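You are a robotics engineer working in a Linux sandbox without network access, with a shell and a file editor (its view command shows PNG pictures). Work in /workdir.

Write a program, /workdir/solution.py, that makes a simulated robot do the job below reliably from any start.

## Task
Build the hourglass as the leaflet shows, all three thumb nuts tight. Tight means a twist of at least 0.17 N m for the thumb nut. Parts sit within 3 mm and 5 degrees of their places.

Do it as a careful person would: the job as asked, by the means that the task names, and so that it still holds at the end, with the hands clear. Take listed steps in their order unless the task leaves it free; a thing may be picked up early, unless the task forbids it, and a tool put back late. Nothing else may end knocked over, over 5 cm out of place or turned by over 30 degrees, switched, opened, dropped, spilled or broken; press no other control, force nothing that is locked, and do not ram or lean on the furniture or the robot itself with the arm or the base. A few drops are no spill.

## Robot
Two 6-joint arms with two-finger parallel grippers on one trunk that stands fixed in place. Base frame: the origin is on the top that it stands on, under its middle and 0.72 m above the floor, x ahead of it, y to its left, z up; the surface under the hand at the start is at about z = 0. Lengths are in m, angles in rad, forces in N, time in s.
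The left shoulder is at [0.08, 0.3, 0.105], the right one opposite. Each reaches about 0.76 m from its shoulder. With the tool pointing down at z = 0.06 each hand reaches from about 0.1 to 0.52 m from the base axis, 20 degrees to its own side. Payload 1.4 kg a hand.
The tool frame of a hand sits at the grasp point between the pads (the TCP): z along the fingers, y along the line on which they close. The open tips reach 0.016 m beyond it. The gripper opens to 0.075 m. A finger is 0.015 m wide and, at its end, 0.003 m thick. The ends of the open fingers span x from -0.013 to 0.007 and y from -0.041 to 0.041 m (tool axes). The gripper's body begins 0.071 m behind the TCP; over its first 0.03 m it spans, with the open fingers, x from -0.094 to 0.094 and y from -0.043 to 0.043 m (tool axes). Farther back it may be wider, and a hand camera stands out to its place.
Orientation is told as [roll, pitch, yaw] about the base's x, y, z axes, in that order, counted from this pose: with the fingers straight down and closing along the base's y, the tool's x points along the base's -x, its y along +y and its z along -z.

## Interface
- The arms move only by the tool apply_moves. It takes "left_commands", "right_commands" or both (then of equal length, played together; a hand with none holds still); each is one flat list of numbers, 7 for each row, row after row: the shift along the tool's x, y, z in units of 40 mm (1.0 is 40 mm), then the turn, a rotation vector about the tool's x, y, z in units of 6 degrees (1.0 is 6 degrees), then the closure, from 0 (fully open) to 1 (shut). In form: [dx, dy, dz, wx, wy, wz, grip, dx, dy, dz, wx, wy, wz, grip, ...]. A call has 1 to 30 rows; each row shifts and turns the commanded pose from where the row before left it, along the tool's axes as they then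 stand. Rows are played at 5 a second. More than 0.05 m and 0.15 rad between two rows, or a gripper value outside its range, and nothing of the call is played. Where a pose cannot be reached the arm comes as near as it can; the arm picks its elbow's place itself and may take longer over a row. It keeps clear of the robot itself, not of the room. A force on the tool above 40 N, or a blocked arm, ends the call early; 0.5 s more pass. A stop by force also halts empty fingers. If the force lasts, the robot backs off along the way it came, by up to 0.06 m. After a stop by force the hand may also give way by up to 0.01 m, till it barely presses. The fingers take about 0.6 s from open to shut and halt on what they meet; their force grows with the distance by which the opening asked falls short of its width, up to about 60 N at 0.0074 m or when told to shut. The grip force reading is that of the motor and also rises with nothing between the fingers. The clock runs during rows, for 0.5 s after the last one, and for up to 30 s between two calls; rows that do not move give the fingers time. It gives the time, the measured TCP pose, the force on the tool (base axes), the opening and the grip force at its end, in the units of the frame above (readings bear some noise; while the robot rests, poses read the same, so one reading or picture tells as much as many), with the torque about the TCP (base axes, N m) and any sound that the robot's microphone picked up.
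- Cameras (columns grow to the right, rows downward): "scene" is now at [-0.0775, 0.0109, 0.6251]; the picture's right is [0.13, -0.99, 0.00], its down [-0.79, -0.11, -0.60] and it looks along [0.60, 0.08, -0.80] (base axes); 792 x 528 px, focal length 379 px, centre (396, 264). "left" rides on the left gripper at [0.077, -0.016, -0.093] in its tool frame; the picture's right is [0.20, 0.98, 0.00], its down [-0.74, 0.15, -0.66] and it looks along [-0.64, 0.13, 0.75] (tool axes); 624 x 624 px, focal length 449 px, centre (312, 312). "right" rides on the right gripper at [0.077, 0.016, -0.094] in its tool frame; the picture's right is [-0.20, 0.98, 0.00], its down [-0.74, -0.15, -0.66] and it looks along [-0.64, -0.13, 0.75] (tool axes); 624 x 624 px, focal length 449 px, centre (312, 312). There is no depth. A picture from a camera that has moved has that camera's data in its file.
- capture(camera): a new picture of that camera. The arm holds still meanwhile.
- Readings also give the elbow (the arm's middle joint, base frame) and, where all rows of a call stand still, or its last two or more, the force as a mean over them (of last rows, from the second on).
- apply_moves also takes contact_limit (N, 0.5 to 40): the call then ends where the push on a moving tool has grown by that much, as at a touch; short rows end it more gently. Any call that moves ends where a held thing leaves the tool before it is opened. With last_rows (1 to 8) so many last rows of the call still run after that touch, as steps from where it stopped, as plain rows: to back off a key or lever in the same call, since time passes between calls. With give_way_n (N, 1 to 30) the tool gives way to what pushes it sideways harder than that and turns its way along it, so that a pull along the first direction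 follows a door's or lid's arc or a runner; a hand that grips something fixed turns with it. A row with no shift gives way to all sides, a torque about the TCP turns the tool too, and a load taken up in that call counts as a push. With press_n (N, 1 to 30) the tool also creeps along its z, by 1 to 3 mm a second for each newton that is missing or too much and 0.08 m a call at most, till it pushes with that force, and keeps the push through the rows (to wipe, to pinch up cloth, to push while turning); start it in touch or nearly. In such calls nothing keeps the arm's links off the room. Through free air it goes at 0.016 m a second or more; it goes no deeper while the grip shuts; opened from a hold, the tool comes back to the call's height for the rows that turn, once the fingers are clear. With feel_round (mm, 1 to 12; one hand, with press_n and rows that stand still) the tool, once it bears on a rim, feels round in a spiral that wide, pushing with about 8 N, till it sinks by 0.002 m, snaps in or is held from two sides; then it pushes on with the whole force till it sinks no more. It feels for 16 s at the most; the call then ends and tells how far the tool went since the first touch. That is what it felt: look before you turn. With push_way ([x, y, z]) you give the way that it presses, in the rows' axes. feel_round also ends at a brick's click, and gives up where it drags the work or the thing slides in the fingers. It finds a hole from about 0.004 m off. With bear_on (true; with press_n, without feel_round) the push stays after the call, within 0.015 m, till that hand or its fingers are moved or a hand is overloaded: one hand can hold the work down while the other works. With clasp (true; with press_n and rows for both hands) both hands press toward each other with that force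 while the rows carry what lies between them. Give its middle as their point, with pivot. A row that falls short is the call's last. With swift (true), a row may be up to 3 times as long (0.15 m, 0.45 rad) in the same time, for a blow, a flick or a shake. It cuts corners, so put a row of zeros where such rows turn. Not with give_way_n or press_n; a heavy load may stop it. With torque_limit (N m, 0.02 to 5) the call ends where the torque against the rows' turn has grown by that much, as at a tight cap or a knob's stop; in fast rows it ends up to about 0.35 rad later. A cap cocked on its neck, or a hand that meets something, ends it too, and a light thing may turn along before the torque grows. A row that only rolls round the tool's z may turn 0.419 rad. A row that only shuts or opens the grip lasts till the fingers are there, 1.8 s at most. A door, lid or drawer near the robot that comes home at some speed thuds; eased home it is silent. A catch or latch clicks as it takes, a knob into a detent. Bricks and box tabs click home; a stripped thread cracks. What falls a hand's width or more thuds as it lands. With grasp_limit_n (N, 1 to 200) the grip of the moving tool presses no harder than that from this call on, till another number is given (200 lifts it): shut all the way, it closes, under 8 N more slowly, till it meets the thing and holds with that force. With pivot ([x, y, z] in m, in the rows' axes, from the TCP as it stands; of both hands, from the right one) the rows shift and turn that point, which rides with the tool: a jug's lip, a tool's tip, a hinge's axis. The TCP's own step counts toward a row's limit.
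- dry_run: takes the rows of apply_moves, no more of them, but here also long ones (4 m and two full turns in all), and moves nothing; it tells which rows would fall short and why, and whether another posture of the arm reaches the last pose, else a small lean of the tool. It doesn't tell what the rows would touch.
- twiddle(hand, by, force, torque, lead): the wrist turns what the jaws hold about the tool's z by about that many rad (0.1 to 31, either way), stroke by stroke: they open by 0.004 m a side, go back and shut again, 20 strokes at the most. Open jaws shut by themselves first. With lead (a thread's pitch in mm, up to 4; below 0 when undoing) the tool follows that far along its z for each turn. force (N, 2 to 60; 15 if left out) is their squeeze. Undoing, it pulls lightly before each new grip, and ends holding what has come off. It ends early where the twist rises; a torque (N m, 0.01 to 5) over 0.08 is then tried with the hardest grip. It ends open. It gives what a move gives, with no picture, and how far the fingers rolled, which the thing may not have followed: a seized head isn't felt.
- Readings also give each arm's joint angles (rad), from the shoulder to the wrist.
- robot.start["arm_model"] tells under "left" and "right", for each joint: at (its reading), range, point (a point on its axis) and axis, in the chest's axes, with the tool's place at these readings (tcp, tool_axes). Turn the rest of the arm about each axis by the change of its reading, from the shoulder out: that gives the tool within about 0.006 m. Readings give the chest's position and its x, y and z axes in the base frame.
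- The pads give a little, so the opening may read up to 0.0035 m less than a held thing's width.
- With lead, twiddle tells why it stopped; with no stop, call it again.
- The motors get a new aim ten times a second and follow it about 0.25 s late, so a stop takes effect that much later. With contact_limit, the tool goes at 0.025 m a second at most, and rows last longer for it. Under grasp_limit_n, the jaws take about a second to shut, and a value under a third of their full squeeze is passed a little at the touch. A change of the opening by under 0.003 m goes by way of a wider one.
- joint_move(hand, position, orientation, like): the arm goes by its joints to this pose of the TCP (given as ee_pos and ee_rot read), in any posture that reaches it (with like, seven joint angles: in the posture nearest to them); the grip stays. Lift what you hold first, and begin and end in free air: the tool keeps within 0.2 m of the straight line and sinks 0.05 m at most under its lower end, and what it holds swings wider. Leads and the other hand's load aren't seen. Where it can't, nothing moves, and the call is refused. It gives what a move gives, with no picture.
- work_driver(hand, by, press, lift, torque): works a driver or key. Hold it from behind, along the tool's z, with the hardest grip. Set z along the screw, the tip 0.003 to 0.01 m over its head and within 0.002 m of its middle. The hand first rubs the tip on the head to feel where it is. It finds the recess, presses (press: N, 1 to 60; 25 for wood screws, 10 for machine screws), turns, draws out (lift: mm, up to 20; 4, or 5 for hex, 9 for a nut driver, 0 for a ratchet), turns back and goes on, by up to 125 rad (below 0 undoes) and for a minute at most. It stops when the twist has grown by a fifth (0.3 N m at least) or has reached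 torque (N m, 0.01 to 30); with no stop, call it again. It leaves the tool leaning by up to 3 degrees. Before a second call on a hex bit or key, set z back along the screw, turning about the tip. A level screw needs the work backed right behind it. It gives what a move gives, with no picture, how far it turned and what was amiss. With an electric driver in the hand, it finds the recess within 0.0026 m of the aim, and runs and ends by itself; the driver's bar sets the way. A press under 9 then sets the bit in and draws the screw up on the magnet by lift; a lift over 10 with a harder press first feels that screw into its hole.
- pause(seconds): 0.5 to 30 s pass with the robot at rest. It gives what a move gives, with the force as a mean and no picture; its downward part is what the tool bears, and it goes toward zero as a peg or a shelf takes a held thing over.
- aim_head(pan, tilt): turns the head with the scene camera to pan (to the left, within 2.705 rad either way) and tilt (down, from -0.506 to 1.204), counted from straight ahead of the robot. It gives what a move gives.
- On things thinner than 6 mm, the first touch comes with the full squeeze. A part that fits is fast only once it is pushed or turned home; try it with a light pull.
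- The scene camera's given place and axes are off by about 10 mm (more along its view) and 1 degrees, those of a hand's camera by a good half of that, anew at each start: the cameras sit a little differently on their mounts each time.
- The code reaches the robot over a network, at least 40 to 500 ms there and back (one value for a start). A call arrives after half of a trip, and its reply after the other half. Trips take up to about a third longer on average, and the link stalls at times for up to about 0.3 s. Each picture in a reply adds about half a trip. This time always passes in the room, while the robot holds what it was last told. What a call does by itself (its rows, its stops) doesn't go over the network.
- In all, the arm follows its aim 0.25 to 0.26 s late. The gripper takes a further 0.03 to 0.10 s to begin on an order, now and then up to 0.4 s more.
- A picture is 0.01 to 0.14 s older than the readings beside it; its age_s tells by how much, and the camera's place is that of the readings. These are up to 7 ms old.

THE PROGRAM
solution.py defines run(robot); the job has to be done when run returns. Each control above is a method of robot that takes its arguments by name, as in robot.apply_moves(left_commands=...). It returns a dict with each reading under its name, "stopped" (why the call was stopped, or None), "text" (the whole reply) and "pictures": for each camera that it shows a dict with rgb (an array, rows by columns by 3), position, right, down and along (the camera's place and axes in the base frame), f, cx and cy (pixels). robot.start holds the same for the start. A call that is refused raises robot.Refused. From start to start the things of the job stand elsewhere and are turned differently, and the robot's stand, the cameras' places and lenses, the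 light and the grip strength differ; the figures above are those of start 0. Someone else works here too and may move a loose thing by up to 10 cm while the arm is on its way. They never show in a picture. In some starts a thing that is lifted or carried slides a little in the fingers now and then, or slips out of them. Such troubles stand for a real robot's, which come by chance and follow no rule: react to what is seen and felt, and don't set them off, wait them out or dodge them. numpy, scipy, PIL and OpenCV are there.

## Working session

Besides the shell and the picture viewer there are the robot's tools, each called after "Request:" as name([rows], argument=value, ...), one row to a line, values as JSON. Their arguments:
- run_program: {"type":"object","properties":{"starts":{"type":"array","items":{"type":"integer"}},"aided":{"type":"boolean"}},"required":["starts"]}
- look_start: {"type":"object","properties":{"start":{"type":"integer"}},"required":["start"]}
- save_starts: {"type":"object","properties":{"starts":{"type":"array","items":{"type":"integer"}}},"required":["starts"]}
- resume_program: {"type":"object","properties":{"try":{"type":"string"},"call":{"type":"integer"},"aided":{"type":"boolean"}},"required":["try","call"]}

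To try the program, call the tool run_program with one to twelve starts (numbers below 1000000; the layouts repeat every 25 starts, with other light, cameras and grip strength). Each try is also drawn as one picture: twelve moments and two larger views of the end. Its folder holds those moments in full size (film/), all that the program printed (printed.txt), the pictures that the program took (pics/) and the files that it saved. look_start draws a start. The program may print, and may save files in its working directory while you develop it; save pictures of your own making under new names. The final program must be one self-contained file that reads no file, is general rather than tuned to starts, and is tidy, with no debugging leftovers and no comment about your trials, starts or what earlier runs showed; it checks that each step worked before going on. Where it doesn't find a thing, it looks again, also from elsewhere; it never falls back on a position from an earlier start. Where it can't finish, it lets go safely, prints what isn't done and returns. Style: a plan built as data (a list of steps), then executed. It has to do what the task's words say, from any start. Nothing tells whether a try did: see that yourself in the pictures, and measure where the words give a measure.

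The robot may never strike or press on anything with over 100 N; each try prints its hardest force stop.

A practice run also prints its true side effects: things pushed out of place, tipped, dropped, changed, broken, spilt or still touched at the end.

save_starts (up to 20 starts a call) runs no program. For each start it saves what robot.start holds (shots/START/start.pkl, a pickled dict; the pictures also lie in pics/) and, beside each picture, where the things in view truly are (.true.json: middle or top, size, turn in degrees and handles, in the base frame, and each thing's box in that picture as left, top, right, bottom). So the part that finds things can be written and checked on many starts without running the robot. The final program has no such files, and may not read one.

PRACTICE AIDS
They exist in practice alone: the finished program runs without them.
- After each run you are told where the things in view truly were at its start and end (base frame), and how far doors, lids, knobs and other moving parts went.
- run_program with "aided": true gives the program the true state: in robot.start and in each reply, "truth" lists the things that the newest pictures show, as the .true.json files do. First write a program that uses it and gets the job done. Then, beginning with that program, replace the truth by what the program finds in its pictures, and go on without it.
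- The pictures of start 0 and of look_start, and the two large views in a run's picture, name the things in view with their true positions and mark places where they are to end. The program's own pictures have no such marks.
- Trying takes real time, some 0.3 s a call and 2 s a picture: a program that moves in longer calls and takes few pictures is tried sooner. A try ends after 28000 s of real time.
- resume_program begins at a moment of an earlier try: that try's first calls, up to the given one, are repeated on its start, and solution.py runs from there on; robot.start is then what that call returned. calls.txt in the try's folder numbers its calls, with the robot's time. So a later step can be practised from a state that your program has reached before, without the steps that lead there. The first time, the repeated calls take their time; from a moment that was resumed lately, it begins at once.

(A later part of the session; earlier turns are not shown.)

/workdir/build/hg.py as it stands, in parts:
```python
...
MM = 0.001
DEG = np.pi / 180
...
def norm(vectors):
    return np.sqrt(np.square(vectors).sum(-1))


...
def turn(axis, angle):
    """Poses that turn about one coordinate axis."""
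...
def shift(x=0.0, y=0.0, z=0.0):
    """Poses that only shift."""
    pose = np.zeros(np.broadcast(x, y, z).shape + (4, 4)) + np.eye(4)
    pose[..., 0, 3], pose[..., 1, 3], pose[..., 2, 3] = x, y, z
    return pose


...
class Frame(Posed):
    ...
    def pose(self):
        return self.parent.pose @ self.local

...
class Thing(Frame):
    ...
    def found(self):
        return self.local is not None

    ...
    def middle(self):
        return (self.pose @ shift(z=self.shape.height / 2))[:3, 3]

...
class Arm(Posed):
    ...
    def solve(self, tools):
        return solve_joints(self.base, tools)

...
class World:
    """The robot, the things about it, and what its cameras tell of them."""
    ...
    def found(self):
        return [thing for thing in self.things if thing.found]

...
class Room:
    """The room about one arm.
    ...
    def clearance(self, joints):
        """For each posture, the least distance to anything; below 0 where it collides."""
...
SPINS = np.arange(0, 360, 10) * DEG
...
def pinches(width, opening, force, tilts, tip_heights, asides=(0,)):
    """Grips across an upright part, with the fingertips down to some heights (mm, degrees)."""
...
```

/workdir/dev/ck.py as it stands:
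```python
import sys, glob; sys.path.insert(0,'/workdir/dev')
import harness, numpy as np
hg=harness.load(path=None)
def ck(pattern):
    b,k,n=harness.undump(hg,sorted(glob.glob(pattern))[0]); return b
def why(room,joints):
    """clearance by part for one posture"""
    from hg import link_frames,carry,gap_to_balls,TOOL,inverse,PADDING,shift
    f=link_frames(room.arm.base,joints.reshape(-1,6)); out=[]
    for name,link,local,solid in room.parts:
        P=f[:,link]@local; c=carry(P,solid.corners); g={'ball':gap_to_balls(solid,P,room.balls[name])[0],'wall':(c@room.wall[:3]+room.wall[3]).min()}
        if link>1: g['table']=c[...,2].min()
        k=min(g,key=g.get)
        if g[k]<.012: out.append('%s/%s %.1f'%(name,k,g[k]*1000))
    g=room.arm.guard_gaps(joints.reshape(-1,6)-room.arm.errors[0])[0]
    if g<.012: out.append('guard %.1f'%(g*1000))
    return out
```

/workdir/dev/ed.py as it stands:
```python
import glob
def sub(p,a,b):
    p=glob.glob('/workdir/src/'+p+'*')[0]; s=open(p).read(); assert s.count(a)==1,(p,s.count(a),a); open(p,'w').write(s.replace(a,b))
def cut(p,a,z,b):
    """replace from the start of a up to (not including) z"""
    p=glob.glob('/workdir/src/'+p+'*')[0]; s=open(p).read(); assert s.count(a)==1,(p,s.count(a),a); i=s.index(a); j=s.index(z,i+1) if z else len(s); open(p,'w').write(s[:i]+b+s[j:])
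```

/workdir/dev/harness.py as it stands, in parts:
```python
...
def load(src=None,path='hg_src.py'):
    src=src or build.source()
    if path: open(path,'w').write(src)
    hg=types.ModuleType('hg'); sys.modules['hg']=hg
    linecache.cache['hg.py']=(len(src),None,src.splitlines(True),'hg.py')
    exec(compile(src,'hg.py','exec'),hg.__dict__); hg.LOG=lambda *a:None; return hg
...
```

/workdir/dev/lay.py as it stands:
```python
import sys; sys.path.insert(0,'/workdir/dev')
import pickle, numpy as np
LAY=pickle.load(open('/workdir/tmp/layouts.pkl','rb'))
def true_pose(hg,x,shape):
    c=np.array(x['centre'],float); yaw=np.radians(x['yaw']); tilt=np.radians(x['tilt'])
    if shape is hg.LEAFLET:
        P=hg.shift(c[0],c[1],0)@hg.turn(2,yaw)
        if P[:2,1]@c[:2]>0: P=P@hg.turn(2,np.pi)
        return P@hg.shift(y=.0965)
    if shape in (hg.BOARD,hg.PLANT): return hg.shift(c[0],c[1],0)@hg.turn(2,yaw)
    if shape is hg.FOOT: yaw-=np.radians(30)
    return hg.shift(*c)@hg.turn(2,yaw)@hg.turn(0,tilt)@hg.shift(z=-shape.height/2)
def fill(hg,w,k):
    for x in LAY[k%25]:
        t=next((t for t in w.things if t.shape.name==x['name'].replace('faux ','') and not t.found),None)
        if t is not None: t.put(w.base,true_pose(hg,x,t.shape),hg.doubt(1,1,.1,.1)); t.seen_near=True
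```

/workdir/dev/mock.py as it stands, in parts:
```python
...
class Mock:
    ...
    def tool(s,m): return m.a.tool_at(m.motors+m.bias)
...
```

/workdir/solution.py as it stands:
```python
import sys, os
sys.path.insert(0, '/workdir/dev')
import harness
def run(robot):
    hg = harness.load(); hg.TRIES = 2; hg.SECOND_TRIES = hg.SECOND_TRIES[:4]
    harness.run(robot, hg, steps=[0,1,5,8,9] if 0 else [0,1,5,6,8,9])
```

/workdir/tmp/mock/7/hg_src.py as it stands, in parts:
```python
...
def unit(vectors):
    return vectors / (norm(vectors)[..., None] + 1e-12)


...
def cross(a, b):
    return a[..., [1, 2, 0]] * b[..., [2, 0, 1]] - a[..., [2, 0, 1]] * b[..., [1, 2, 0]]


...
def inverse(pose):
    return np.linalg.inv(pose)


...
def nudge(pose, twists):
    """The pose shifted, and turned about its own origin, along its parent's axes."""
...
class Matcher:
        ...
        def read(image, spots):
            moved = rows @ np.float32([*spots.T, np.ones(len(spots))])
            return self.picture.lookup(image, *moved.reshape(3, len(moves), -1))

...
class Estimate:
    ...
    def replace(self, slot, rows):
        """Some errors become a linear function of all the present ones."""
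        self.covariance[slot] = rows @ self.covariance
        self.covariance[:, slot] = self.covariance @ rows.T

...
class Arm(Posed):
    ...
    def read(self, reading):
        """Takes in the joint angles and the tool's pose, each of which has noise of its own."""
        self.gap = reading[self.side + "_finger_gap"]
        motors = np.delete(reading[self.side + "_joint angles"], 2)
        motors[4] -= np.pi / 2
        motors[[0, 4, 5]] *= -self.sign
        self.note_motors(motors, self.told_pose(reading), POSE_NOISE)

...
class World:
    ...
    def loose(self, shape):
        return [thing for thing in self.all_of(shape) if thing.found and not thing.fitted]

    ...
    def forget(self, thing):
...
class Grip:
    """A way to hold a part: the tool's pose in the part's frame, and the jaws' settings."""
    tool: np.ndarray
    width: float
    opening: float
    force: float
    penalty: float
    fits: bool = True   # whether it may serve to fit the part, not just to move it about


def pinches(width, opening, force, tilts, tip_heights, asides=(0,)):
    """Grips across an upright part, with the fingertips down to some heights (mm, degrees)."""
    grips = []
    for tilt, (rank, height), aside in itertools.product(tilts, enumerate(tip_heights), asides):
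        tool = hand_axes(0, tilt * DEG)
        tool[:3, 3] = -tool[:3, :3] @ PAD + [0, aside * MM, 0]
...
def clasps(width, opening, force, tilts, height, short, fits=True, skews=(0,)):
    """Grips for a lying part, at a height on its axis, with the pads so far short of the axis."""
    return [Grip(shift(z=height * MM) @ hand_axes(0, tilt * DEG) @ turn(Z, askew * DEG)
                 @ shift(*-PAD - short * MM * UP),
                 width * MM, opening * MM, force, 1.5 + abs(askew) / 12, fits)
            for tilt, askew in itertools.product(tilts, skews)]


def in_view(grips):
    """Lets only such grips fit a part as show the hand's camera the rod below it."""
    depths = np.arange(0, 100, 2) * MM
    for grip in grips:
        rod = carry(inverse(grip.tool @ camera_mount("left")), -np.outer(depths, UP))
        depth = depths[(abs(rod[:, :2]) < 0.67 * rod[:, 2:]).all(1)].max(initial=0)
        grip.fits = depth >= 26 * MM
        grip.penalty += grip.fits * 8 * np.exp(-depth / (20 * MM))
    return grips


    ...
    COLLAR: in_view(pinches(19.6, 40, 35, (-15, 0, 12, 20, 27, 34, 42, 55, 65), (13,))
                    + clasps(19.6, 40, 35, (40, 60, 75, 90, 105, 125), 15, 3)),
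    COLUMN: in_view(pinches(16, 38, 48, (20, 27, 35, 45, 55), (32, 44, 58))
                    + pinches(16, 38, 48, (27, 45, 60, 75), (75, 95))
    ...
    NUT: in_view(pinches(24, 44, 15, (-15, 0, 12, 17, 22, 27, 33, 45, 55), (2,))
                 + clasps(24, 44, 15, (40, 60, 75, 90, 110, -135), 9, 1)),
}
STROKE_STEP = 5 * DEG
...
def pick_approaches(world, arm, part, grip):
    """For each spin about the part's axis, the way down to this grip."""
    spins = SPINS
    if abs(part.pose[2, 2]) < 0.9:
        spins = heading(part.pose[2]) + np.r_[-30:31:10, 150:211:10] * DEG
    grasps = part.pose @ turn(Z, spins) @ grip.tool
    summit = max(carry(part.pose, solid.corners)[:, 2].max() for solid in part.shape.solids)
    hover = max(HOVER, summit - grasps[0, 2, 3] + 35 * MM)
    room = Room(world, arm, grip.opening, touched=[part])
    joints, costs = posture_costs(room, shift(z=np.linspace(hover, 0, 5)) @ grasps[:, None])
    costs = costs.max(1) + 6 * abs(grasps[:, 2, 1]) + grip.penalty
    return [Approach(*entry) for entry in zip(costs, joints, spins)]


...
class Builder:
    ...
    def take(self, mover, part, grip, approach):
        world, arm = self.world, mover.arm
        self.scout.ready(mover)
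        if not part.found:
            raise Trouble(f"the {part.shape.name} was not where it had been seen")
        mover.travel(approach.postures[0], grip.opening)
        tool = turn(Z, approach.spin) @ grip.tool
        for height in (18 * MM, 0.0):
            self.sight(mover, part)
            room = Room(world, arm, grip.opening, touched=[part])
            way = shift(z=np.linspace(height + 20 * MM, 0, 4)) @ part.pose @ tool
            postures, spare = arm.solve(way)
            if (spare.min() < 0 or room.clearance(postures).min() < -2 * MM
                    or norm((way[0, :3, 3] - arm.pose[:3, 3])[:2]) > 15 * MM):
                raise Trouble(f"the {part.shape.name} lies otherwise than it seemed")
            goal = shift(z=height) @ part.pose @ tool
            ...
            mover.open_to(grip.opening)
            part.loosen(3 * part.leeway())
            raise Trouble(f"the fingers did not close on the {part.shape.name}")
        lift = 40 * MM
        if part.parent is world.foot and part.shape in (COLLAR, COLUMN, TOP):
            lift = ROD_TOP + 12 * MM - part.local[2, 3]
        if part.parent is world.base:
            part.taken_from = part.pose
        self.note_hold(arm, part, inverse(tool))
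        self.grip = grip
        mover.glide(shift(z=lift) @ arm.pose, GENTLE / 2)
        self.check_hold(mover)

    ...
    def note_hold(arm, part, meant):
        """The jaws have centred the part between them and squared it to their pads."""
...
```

```bash
cd /workdir; cat > tmp/reach.py <<'E'
import sys; sys.path.insert(0,'/workdir/dev')
from ck import *
from hg import *
import lay,pickle
k=int(sys.argv[1]); shape=getattr(hg,sys.argv[2]); xy=np.array(eval(sys.argv[3])); H=eval(sys.argv[4])
w=World(type('R',(),{'start':pickle.load(open('/workdir/shots/%d/start.pkl'%k,'rb'))})); lay.fill(hg,w,k)
part=min(w.loose(shape),key=lambda p:norm(p.middle[:2]-xy))
for t in w.found():
    if t is not part and t.shape in eval(sys.argv[5]): w.forget(t)
for arm in w.arms.values():
  out=[]
  for h in H:
    for tilt in range(-60,70,10):
        grip=pinches(19.6,36,35,(tilt,),(h,))[0]
        room=Room(w,arm,grip.opening,touched=[part])
        for side in (0,15,-15,30,-30):
            G=part.pose@turn(Z,SPINS)@shift(z=h*MM+.003)@turn(X,side*DEG)@shift(z=-h*MM-.003)@grip.tool; J,sp=arm.solve(shift(z=[0,.03,.06])@G[:,None]); c=room.clearance(J)
            for i in range(len(G)): out.append((min(c[i].min()*1000,sp[i].min()*100-3),arm.side,'h',h,'tilt',tilt,'side',side,'spin',i*10,'spare %.2f'%sp[i].min(),J[i],room))
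  out.sort(key=lambda o:-o[0])
  for o in out[:3]+[o for o in out if o[7]==0][:4]: print('%.1f'%o[0],*o[1:11],o[11][0].round(2),why(o[12],o[11][0]))
E
python3 tmp/reach.py 6 NUT "(.132,.251)" "(2,7)" "(COLLAR,CORK,BULB,NUT,TOP)"; python3 tmp/reach.py 7 COLLAR "(.022,-.184)" "(13,18)" "(COLLAR,CORK,BULB)"
```

```text
10.5 left h 7 tilt -10 side 15 spin 70 spare 0.14 [-0.7  -0.19  2.49  1.11 -0.16 -0.48] ['tip/table 11.8', 'tip/table 1.7', 'guard 10.6']
8.7 left h 2 tilt -20 side 15 spin 70 spare 0.13 [-0.62  0.    2.42  1.13 -0.11 -0.43] ['tip/table 6.8', 'tip/table -3.3', 'guard 11.3']
7.4 left h 7 tilt -20 side 15 spin 70 spare 0.10 [-0.62 -0.01  2.41  1.16 -0.11 -0.43] ['tip/table 11.8', 'tip/table 1.7']
1.3 left h 7 tilt 0 side 0 spin 80 spare 0.22 [-0.43 -0.54  2.62  1.05 -0.   -0.34] ['tip/table 7.0', 'tip/table 7.0', 'guard 1.3']
-1.0 left h 2 tilt -20 side 0 spin 90 spare 0.16 [-0.23 -0.11  2.5   1.09  0.11 -0.3 ] ['link/ball 5.0', 'tip/table 2.0', 'tip/table 2.0']
-1.2 left h 7 tilt 10 side 0 spin 80 spare 0.23 [-0.53 -0.77  2.68  1.07 -0.07 -0.44] ['tip/table 7.0', 'tip/table 7.0', 'guard -0.1']
-1.2 left h 2 tilt 10 side 0 spin 80 spare 0.25 [-0.53 -0.76  2.7   1.05 -0.07 -0.44] ['tip/table 2.0', 'tip/table 2.0', 'guard 2.4']
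8.9 right h 7 tilt -10 side 30 spin 100 spare 0.17 [ 1.24  0.98  0.93  0.88 -0.43  1.01] ['tip/table -3.1']
8.6 right h 7 tilt 0 side 30 spin 100 spare 0.52 [ 1.29  0.84  1.18  0.67 -0.26  1.09] ['palm/ball 12.0', 'tip/table -3.1']
8.5 right h 7 tilt -20 side 30 spin 90 spare 0.22 [ 1.21  0.99  0.95  0.87 -0.54  1.12] ['tip/table -3.1', 'finger/table 11.5']
-2.4 right h 7 tilt 50 side 0 spin 230 spare 0.12 [ 1.26  0.98  0.9   0.92 -0.82 -1.12] ['camera/table 4.2', 'tip/table 7.0', 'tip/table 7.0', 'guard -2.4']
-5.8 right h 2 tilt 50 side 0 spin 230 spare 0.15 [ 1.26  0.98  0.92  0.9  -0.82 -1.12] ['camera/table -0.8', 'tip/table 2.0', 'tip/table 2.0', 'guard -2.4']
-5.9 right h 2 tilt -40 side 0 spin 40 spare -0.03 [ 1.2   0.86  1.3   0.65 -0.63  2.09] ['link/ball 5.0', 'palm/table 12.0', 'camera/ball 11.6', 'tip/table 2.0', 'finger/table 3.8', 'tip/table 2.0', 'finger/table 3.8', 'guard -5.1']
-5.9 right h 7 tilt -40 side 0 spin 40 spare -0.03 [ 1.2   0.86  1.3   0.66 -0.63  2.09] ['link/ball 5.0', 'camera/ball 11.2', 'tip/table 7.0', 'finger/table 8.8', 'tip/table 7.0', 'finger/table 8.8', 'guard -5.1']
1.9 left h 13 tilt 20 side -30 spin 350 spare 1.01 [-1.54  0.44  1.81  0.28  0.08 -0.93] ['tip/table 3.4', 'guard 1.9']
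1.9 left h 18 tilt 20 side -30 spin 350 spare 1.01 [-1.54  0.43  1.8   0.3   0.08 -0.93] ['tip/table 8.4', 'guard 1.9']
1.3 left h 13 tilt 10 side -30 spin 350 spare 0.85 [-1.49  0.53  1.64  0.47  0.24 -0.87] ['link/ball 10.0', 'tip/table 3.4', 'finger/ball 7.9', 'guard 1.3']
-15.3 left h 13 tilt 30 side 0 spin 290 spare 0.78 [-1.63  0.55  1.54  0.53  0.07  0.13] ['link/ball -9.3', 'link/ball 3.6', 'palm/ball 3.0', 'camera/ball 3.8', 'finger/ball 2.7', 'guard -13.4']
-15.3 left h 18 tilt 30 side 0 spin 290 spare 0.76 [-1.63  0.54  1.53  0.55  0.07  0.13] ['link/ball -9.3', 'link/ball 4.9', 'palm/ball 0.5', 'camera/ball 8.5', 'finger/ball 4.1', 'guard -13.1']
-17.3 left h 18 tilt 60 side 0 spin 280 spare 0.89 [-1.54  0.34  2.17 -0.37  0.35  0.22] ['camera/table -10.4', 'camera/table 11.5', 'guard -17.3']
-18.0 left h 18 tilt 50 side 0 spin 280 spare 0.98 [-1.57  0.36  1.98 -0.03  0.29  0.26] ['link/ball 11.2', 'camera/ball -6.1', 'guard -18.0']
5.6 right h 18 tilt -10 side 0 spin 190 spare 0.18 [ 2.21 -0.24  2.44  1.09  0.09 -0.54] ['guard 5.6']
5.6 right h 13 tilt -10 side 0 spin 190 spare 0.20 [ 2.21 -0.23  2.46  1.06  0.09 -0.54] ['guard 5.6']
5.6 right h 18 tilt 0 side 0 spin 190 spare 0.23 [ 2.11 -0.42  2.52  1.04 -0.   -0.65] ['guard 5.6']
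5.6 right h 18 tilt -10 side 0 spin 190 spare 0.18 [ 2.21 -0.24  2.44  1.09  0.09 -0.54] ['guard 5.6']
5.6 right h 13 tilt -10 side 0 spin 190 spare 0.20 [ 2.21 -0.23  2.46  1.06  0.09 -0.54] ['guard 5.6']
5.6 right h 18 tilt 0 side 0 spin 190 spare 0.23 [ 2.11 -0.42  2.52  1.04 -0.   -0.65] ['guard 5.6']
5.6 right h 13 tilt 0 side 0 spin 190 spare 0.25 [ 2.11 -0.41  2.53  1.02 -0.   -0.65] ['guard 5.6']
```

```bash
cd /workdir; python3 - <<'E'
import sys; sys.path.insert(0,'/workdir/dev')
from ed import *
sub('85','''not just to move it about

''','''not just to move it about
    skew: float = 0.0   # how far the hand leans aside to take it; the jaws then square the part

    @property
    def taking(self):
        return self.tool @ shift(*PAD) @ turn(X, self.skew) @ shift(*-PAD)

''')
sub('85','''def in_view(grips):''','''def skewed(grips):
    """These grips with the hand leaning to either side, for a part in a tight spot."""
    return [replace(grip, tool=shift(z=4.5 * MM) @ grip.tool, opening=grip.width + 13 * MM,
                    penalty=grip.penalty + 1.5, skew=skew * DEG)
            for grip in grips for skew in (16, -16)]


def in_view(grips):''')
sub('85','''                    + clasps(19.6, 40, 35, (40, 60, 75, 90, 105, 125), 15, 3)),''','''                    + clasps(19.6, 40, 35, (40, 60, 75, 90, 105, 125), 15, 3)
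                    + skewed(pinches(19.6, 40, 35, (-25, -12, 0, 12), (12,)))),''')
sub('85','''                 + clasps(24, 44, 15, (40, 60, 75, 90, 110, -135), 9, 1)),''','''                 + clasps(24, 44, 15, (40, 60, 75, 90, 110, -135), 9, 1)
                 + skewed(pinches(24, 44, 15, (-25, -12, 0, 12), (2,)))),''')
sub('85','grasps = part.pose @ turn(Z, spins) @ grip.tool','grasps = part.pose @ turn(Z, spins) @ grip.taking')
sub('92','''        tool = turn(Z, approach.spin) @ grip.tool
        for height in (18''','''        tool = turn(Z, approach.spin) @ grip.taking
        for height in (18''')
sub('92','self.note_hold(arm, part, inverse(tool))','self.note_hold(arm, part, inverse(turn(Z, approach.spin) @ grip.tool))')
E
cat src/00_head.py; sed -n 45,120p dev/mock.py
```

```text
"""Builds the hourglass of the leaflet with a two-armed robot.

The program keeps one estimate (a Kalman filter) of the errors of the arms and
cameras and of the pose of every part. Each picture refines it by fitting the
outlines of the parts' models to the edges in the picture. Grasps and paths are
chosen against that estimate, and each step is checked by sight before the next
one begins. PLAN, at the end of the file, lists the steps.

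Poses are 4x4 matrices. A twist is a shift and a rotation vector, six numbers.
"""
import contextlib
import itertools
import re
from dataclasses import dataclass

import cv2
import numpy as np
from scipy.spatial import ConvexHull

cv2.setNumThreads(1)

MM = 0.001
DEG = np.pi / 180
X, Y, Z = range(3)
UP = np.array([0.0, 0.0, 1.0])


class Trouble(Exception):
    """A step did not go as meant; it may be tried again."""


class Stopped(Trouble):
    """The robot ended a move early."""


class Barred(Trouble):
    """The robot can't take a posture that was planned."""
        for side,m in s.arms.items():
            cmd=m.cmd
            for i,row in enumerate(np.reshape(kw.get(side+'_commands',[]),(-1,7))):
                cmd=cmd@nudge(np.eye(4),np.r_[row[:3]*.04,row[3:6]*6*DEG])
                if m.a.guard_gaps(m.a.solve(cmd)[0][None])[0]<-.001: return {'stopped':None,side+' hand would fall short':'row %d'%(i+1)}
        return {'stopped':None}
    def pause(s,seconds): s.t+=seconds; return s.reply()
    def drop(s,t):
        L=inverse(s.foot.pose)@t.pose; xy=L[:2,3]; rod=RODS[norm(RODS-xy).argmin()]; z=0; upright=lean(t.pose)<.6
        if t.shape in (COLLAR,COLUMN,NUT) and norm(rod-xy)<.005: xy=rod; z={COLLAR:.018,COLUMN:.043,NUT:min(.179,t.pose[2,3]) if t.on else .179}[t.shape]; t.on=True
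        elif norm(xy)<.005: xy=0*xy; z={CORK:.155 if L[2,3]>.1 else .013,BULB:.014,TOP:.161}[t.shape]
        elif norm(xy)<.067: z=.018
        if z==0 and not upright:
            c=(t.pose@shift(z=t.shape.height/2))[:3,3]; spy_log('MOCK lay',(c[2]-t.shape.radius)*1000,np.degrees(lean(t.pose)))
            t.pose=shift(c[0],c[1],t.shape.radius)@turn(Z,heading(t.pose[:3,2]))@turn(Y,np.pi/2)@shift(z=-t.shape.height/2)
        if upright:
            if abs(t.pose[2,3]-z)>.006: spy_log('MOCK fall %s %.0f mm'%(t.shape.name,(t.pose[2,3]-z)*1000))
            t.pose=s.foot.pose@shift(*xy,z)@turn(Z,heading(L[:3,0]))
    def apply_moves(s,**kw):
        s.t+=.9
        for side,m in s.arms.items():
            for row in np.reshape(kw.get(side+'_commands',[]),(-1,7)):
                if norm(row[:3])*.04>.05 or norm(row[3:6])*6*DEG>.15: raise s.Refused('row too long')
                s.t+=.2; m.cmd=m.cmd@nudge(np.eye(4),np.r_[row[:3]*.04,row[3:6]*6*DEG]); aim,spare=m.a.solve(m.cmd)
                m.loaded=bool(m.held) and (m.loaded or norm(row[:6])>1e-3)
                if m.loaded and not m.held.on: aim=aim+m.a.torques_of(aim,[(TOOL,m.held.shape.mass*1.05,(m.inhand@shift(z=min(m.held.shape.height/2,.05)))[:3,3])])/STIFFNESS
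                if spare<-.02: spy_log('MOCK unreachable',aim)
                m.motors=np.clip(m.motors,aim-m.fr*rng.uniform(.93,1.07,6),aim+m.fr*rng.uniform(.93,1.07,6)); tool=s.tool(m); gap=.075*(1-row[6])
                if m.held:
                    t=m.held
                    if t.shape is NUT and t.on:
                        spin=heading(tool[:3,1])
                        if t.pose[2,3]<=.173: t.tw=min(.3,getattr(t,'tw',0)+max(0,-wrap(spin-m.spin))/DEG*.0046)
                        t.pose[2,3]=max(.173,t.pose[2,3]+wrap(spin-m.spin)/(2*np.pi)*MM); m.spin=spin
                        if getattr(t,'tw',0)>.12 and 'torque_limit' in kw:
                            m.cmd=m.a.tool_at(m.motors); return dict(s.reply(),stopped='torque')
                    else: t.pose=tool@m.inhand
                    if gap>m.gap+.001: s.drop(t); m.held=None
                if not m.held:
                    if gap<m.gap-.001:
                        for t in s.things:
                            if t.shape in GRIPS:
                                w=GRIPS[t.shape][0].width; L=inverse(tool)@t.pose; pad=(inverse(L)@shift(*PAD))[:3,3]
                                if t.shape is BULB and pad[2]<.138: w=.056
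                                off=norm(pad[:2])-(.0415 if t.shape is TOP else 0)
                                if gap<w<m.gap and abs(off)<.012 and -.002<pad[2]<t.shape.height+.008:
                                    if t.shape is not TOP and not (t.shape is NUT and t.on): t.pose=shift(*-tool[:3,1]*(L@shift(z=pad[2]))[1,3])@t.pose
                                    m.held=t; m.inhand=inverse(tool)@t.pose; m.gap=w-.001; m.spin=heading(tool[:3,1])
                    if not m.held: m.gap=gap
                if m.gap<.002:
                    for t in s.things:
                        if t.shape is CORK and abs(t.pose[2,3]-.018)<1e-4:
                            P=carry(tool,SHUT_FINGERS); v=(t.pose[:3,3]-P[P[:,2]<.03])[:,:2]
                            if len(v) and norm(v).min()<.02:
                                u=v[norm(v).argmin()]; t.pose[:2,3]+=unit(u)*(.02-norm(u))
                                if norm((t.pose-s.foot.pose)[:2,3])<.003: t.pose[:3,3]=*s.foot.pose[:2,3],.013
                fr=link_frames(m.a.base,m.motors+m.bias)
                for t in s.things:
                    if t is m.held: continue
                    B=balls_of(t.shape,t.pose)
                    for name,link,local,solid in m.a.body(m.gap):
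                        g=gap_to_balls(solid,(fr[link]@local)[None],B)[0]
                        if g<-.001 and not (name=='tip' and t.shape is not FOOT): spy_log('MOCK touch',name,t.shape.name,'%.1f'%(g*1000))
        return s.reply()
def spy_log(*a): hg.LOG(*a)
M=Mock()
def pic(s,shot): s.size=np.array(shot['size']); s.focal=shot['f']; s.centre=np.array([shot['cx'],shot['cy']])-.5
hg.Picture.__init__=pic; hg.World.learn_table_tone=lambda s:None
def aligned(t,pose):
    P=inverse(M.eye)@t.pose; per={FOOT:120*DEG,TOP:120*DEG,BOARD:np.pi,LEAFLET:2*np.pi}.get(t.shape); a=heading((inverse(P)@pose)[:3,0])
    return P@turn(Z,a if per is None else per*round(a/per))
def fit(s,pose,cov):
    if len(s.outline(pose)[0])<8: return Sighting(pose)
    C=[inverse(M.hand.cam)] if s.shape is OPEN_FINGERS else [aligned(t,pose) for t in M.things if t.shape is s.shape]
    miss=Sighting(pose,s.outline(pose)[3],.1,0)
    if not C: return miss
```

```bash
cd /workdir; sed -i 's/^from dataclasses import dataclass/from dataclasses import dataclass, replace/' src/00_head.py; python3 - <<'E'
s=open('dev/mock.py').read()
s=s.replace("                                    m.held=t; m.inhand=inverse(tool)@t.pose;","                                    if t.shape in (NUT,COLLAR) and not t.on:\n                                        L=inverse(tool)@t.pose; a=np.arcsin(L[1,2]); ax=unit(cross(L[:3,2],np.eye(3)[1])); t.pose=tool@shift(*PAD)@nudge(np.eye(4),np.r_[0,0,0,-a*ax])@shift(*-PAD)@L\n                                    m.held=t; m.inhand=inverse(tool)@t.pose;")
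open('dev/mock.py','w').write(s)
E
tail -12 dev/mock.py; (timeout 500 python3 dev/mock.py 6 "[0,1,5,6,7,12,13,14]" 2>&1 | tail -3|cut -c1-200) & (timeout 500 python3 dev/mock.py 7 "[0,1,5,6,7]" 2>&1 | tail -3|cut -c1-200); wait; for k in 6 7; do grep "PRINT\|MOCK\|choose_pick" tmp/mock/$k/trace.txt | cut -c1-150 | head -20; done
```

```text
    return Sighting(P,shown,.85,.5,len(pts),I,.5*R.T@(np.sqrt(w)*rng.normal(size=len(w))),pts.mean(0))
hg.Matcher.fit=fit
def cand(s,shape,rests,table,tiles,size):
    out=[]
    for t in M.things:
        if t.shape is shape and len(tiles) and norm(tiles-t.pose[:2,3]).min()<size and not any(m.held is t for m in M.arms.values()):
            r=min(rests,key=lambda r:norm(r.pose[:3,2]-t.pose[:3,2]))
            if norm(r.pose[:3,2]-t.pose[:3,2])<.4 and t.pose[2,3]<.04: out.append((inverse(M.eye)@t.pose,r))
    return out
hg.World.candidates=cand
hg.TRIES=4
harness.run(M,hg,pics=False,steps=eval(sys.argv[2]) if len(sys.argv)>2 else None)
Stopped: no brass collar can be taken as it lies. Not done: put a collar on rod 3.
step 7 calls 155 t 229 cpu 42 retries 3
Stopped: no thumb nut can be taken as it lies. Not done: screw a thumb nut onto rod 3.
step 14 calls 608 t 1045 cpu 57 retries 3
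 101  173.7  choose_pick World [collar,collar,collar] collar False -> <3.8 left [422.  46.  13.] tilt 42> calls 0 cpu 1.0
 130  211.6   MOCK fall brass collar 57 mm
 134  216.6  choose_pick World [collar,collar] collar False -> <5.0 left [120. 151.  13.] tilt 27> calls 0 cpu 0.7
 162  253.5   MOCK fall brass collar 68 mm
 166  258.9  choose_pick World [collar] collar False -> <5.3 left [212. 251.  13.] tilt 27> calls 0 cpu 0.6
 195  296.3   MOCK fall brass collar 68 mm
 199  301.7   choose_pick World [nut,nut,nut] nut False -> <0.7 left [278.   7.   9.] tilt 27> calls 0 cpu 0.6
 390  664.4   choose_pick World [nut,nut] nut False -> <0.7 left [283. 337.   9.] tilt 27> calls 0 cpu 0.3
 581  998.5   choose_pick World [nut] nut False -> <inf > calls 0 cpu 0.2
 581  998.5   choose_pick World [nut] nut True -> <19.4 left [132. 251.   9.] tilt 0> calls 0 cpu 1.7
 585 1004.7 PRINT   the left arm can't go the way that was planned; trying again
 586 1006.2   choose_pick World [nut] nut False -> <inf > calls 0 cpu 0.2
 586 1006.2   choose_pick World [nut] nut True -> <21.7 left [132. 251.   9.] tilt -12> calls 0 cpu 1.6
 587 1006.2 PRINT   the left arm can't go the way that was planned; trying again
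 588 1007.7   choose_pick World [nut] nut False -> <inf > calls 0 cpu 0.2
 588 1007.7   choose_pick World [nut] nut True -> <inf > calls 0 cpu 1.5
 588 1007.7   choose_pick World [nut] nut False -> <inf > calls 0 cpu 0.2
 588 1007.7   choose_pick World [nut] nut True -> <inf > calls 0 cpu 1.5
 588 1007.7   choose_pick World [nut] nut False -> <inf > calls 0 cpu 0.2
 588 1007.7   choose_pick World [nut] nut True -> <inf > calls 0 cpu 1.4
  40   68.2  choose_pick World [collar,collar,collar] collar False -> <3.7 right [413. -97.  13.] tilt 42> calls 0 cpu 1.0
  67  104.1   MOCK fall brass collar 57 mm
  71  108.9  choose_pick World [collar,collar] collar False -> <3.7 right [ 324. -177.   13.] tilt 42> calls 0 cpu 0.7
 101  148.3   MOCK fall brass collar 57 mm
 111  163.7  choose_pick World [collar] collar False -> <inf > calls 0 cpu 0.2
 111  163.7  choose_pick World [collar] collar True -> <inf > calls 0 cpu 2.4
 111  163.7  choose_pick World [collar] collar False -> <inf > calls 0 cpu 0.2
 111  163.7  choose_pick World [collar] collar True -> <inf > calls 0 cpu 2.4
 111  163.7  choose_pick World [collar] collar False -> <inf > calls 0 cpu 0.2
 111  163.7  choose_pick World [collar] collar True -> <inf > calls 0 cpu 2.1
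 121  181.9 PRINT   no brass collar can be taken as it lies; trying again
 123  183.6  choose_pick World [collar] collar False -> <inf > calls 0 cpu 0.2
 123  183.6  choose_pick World [collar] collar True -> <inf > calls 0 cpu 2.0
 123  183.6  choose_pick World [collar] collar False -> <inf > calls 0 cpu 0.2
 123  183.6  choose_pick World [collar] collar True -> <inf > calls 0 cpu 2.6
 123  183.6  choose_pick World [collar] collar False -> <inf > calls 0 cpu 0.2
 123  183.6  choose_pick World [collar] collar True -> <inf > calls 0 cpu 2.4
 131  194.3 PRINT   no brass collar can be taken as it lies; trying again
 133  196.4  choose_pick World [collar] collar False -> <inf > calls 0 cpu 0.2
 133  196.4  choose_pick World [collar] collar True -> <inf > calls 0 cpu 2.5
```

```bash
cd /workdir; rm -rf runs/024*/st runs/024*/ov runs/024*/ck runs/024*/pics; cp -r src tmp/src_026; cat > tmp/stub.py <<'E'
import sys, os
sys.path.insert(0, '/workdir/dev')
import harness
def run(robot):
    hg = harness.load(); hg.TRIES = 6
    harness.run(robot, hg, minutes=80)
E
cp tmp/stub.py solution.py
```

```text
(no output)
```

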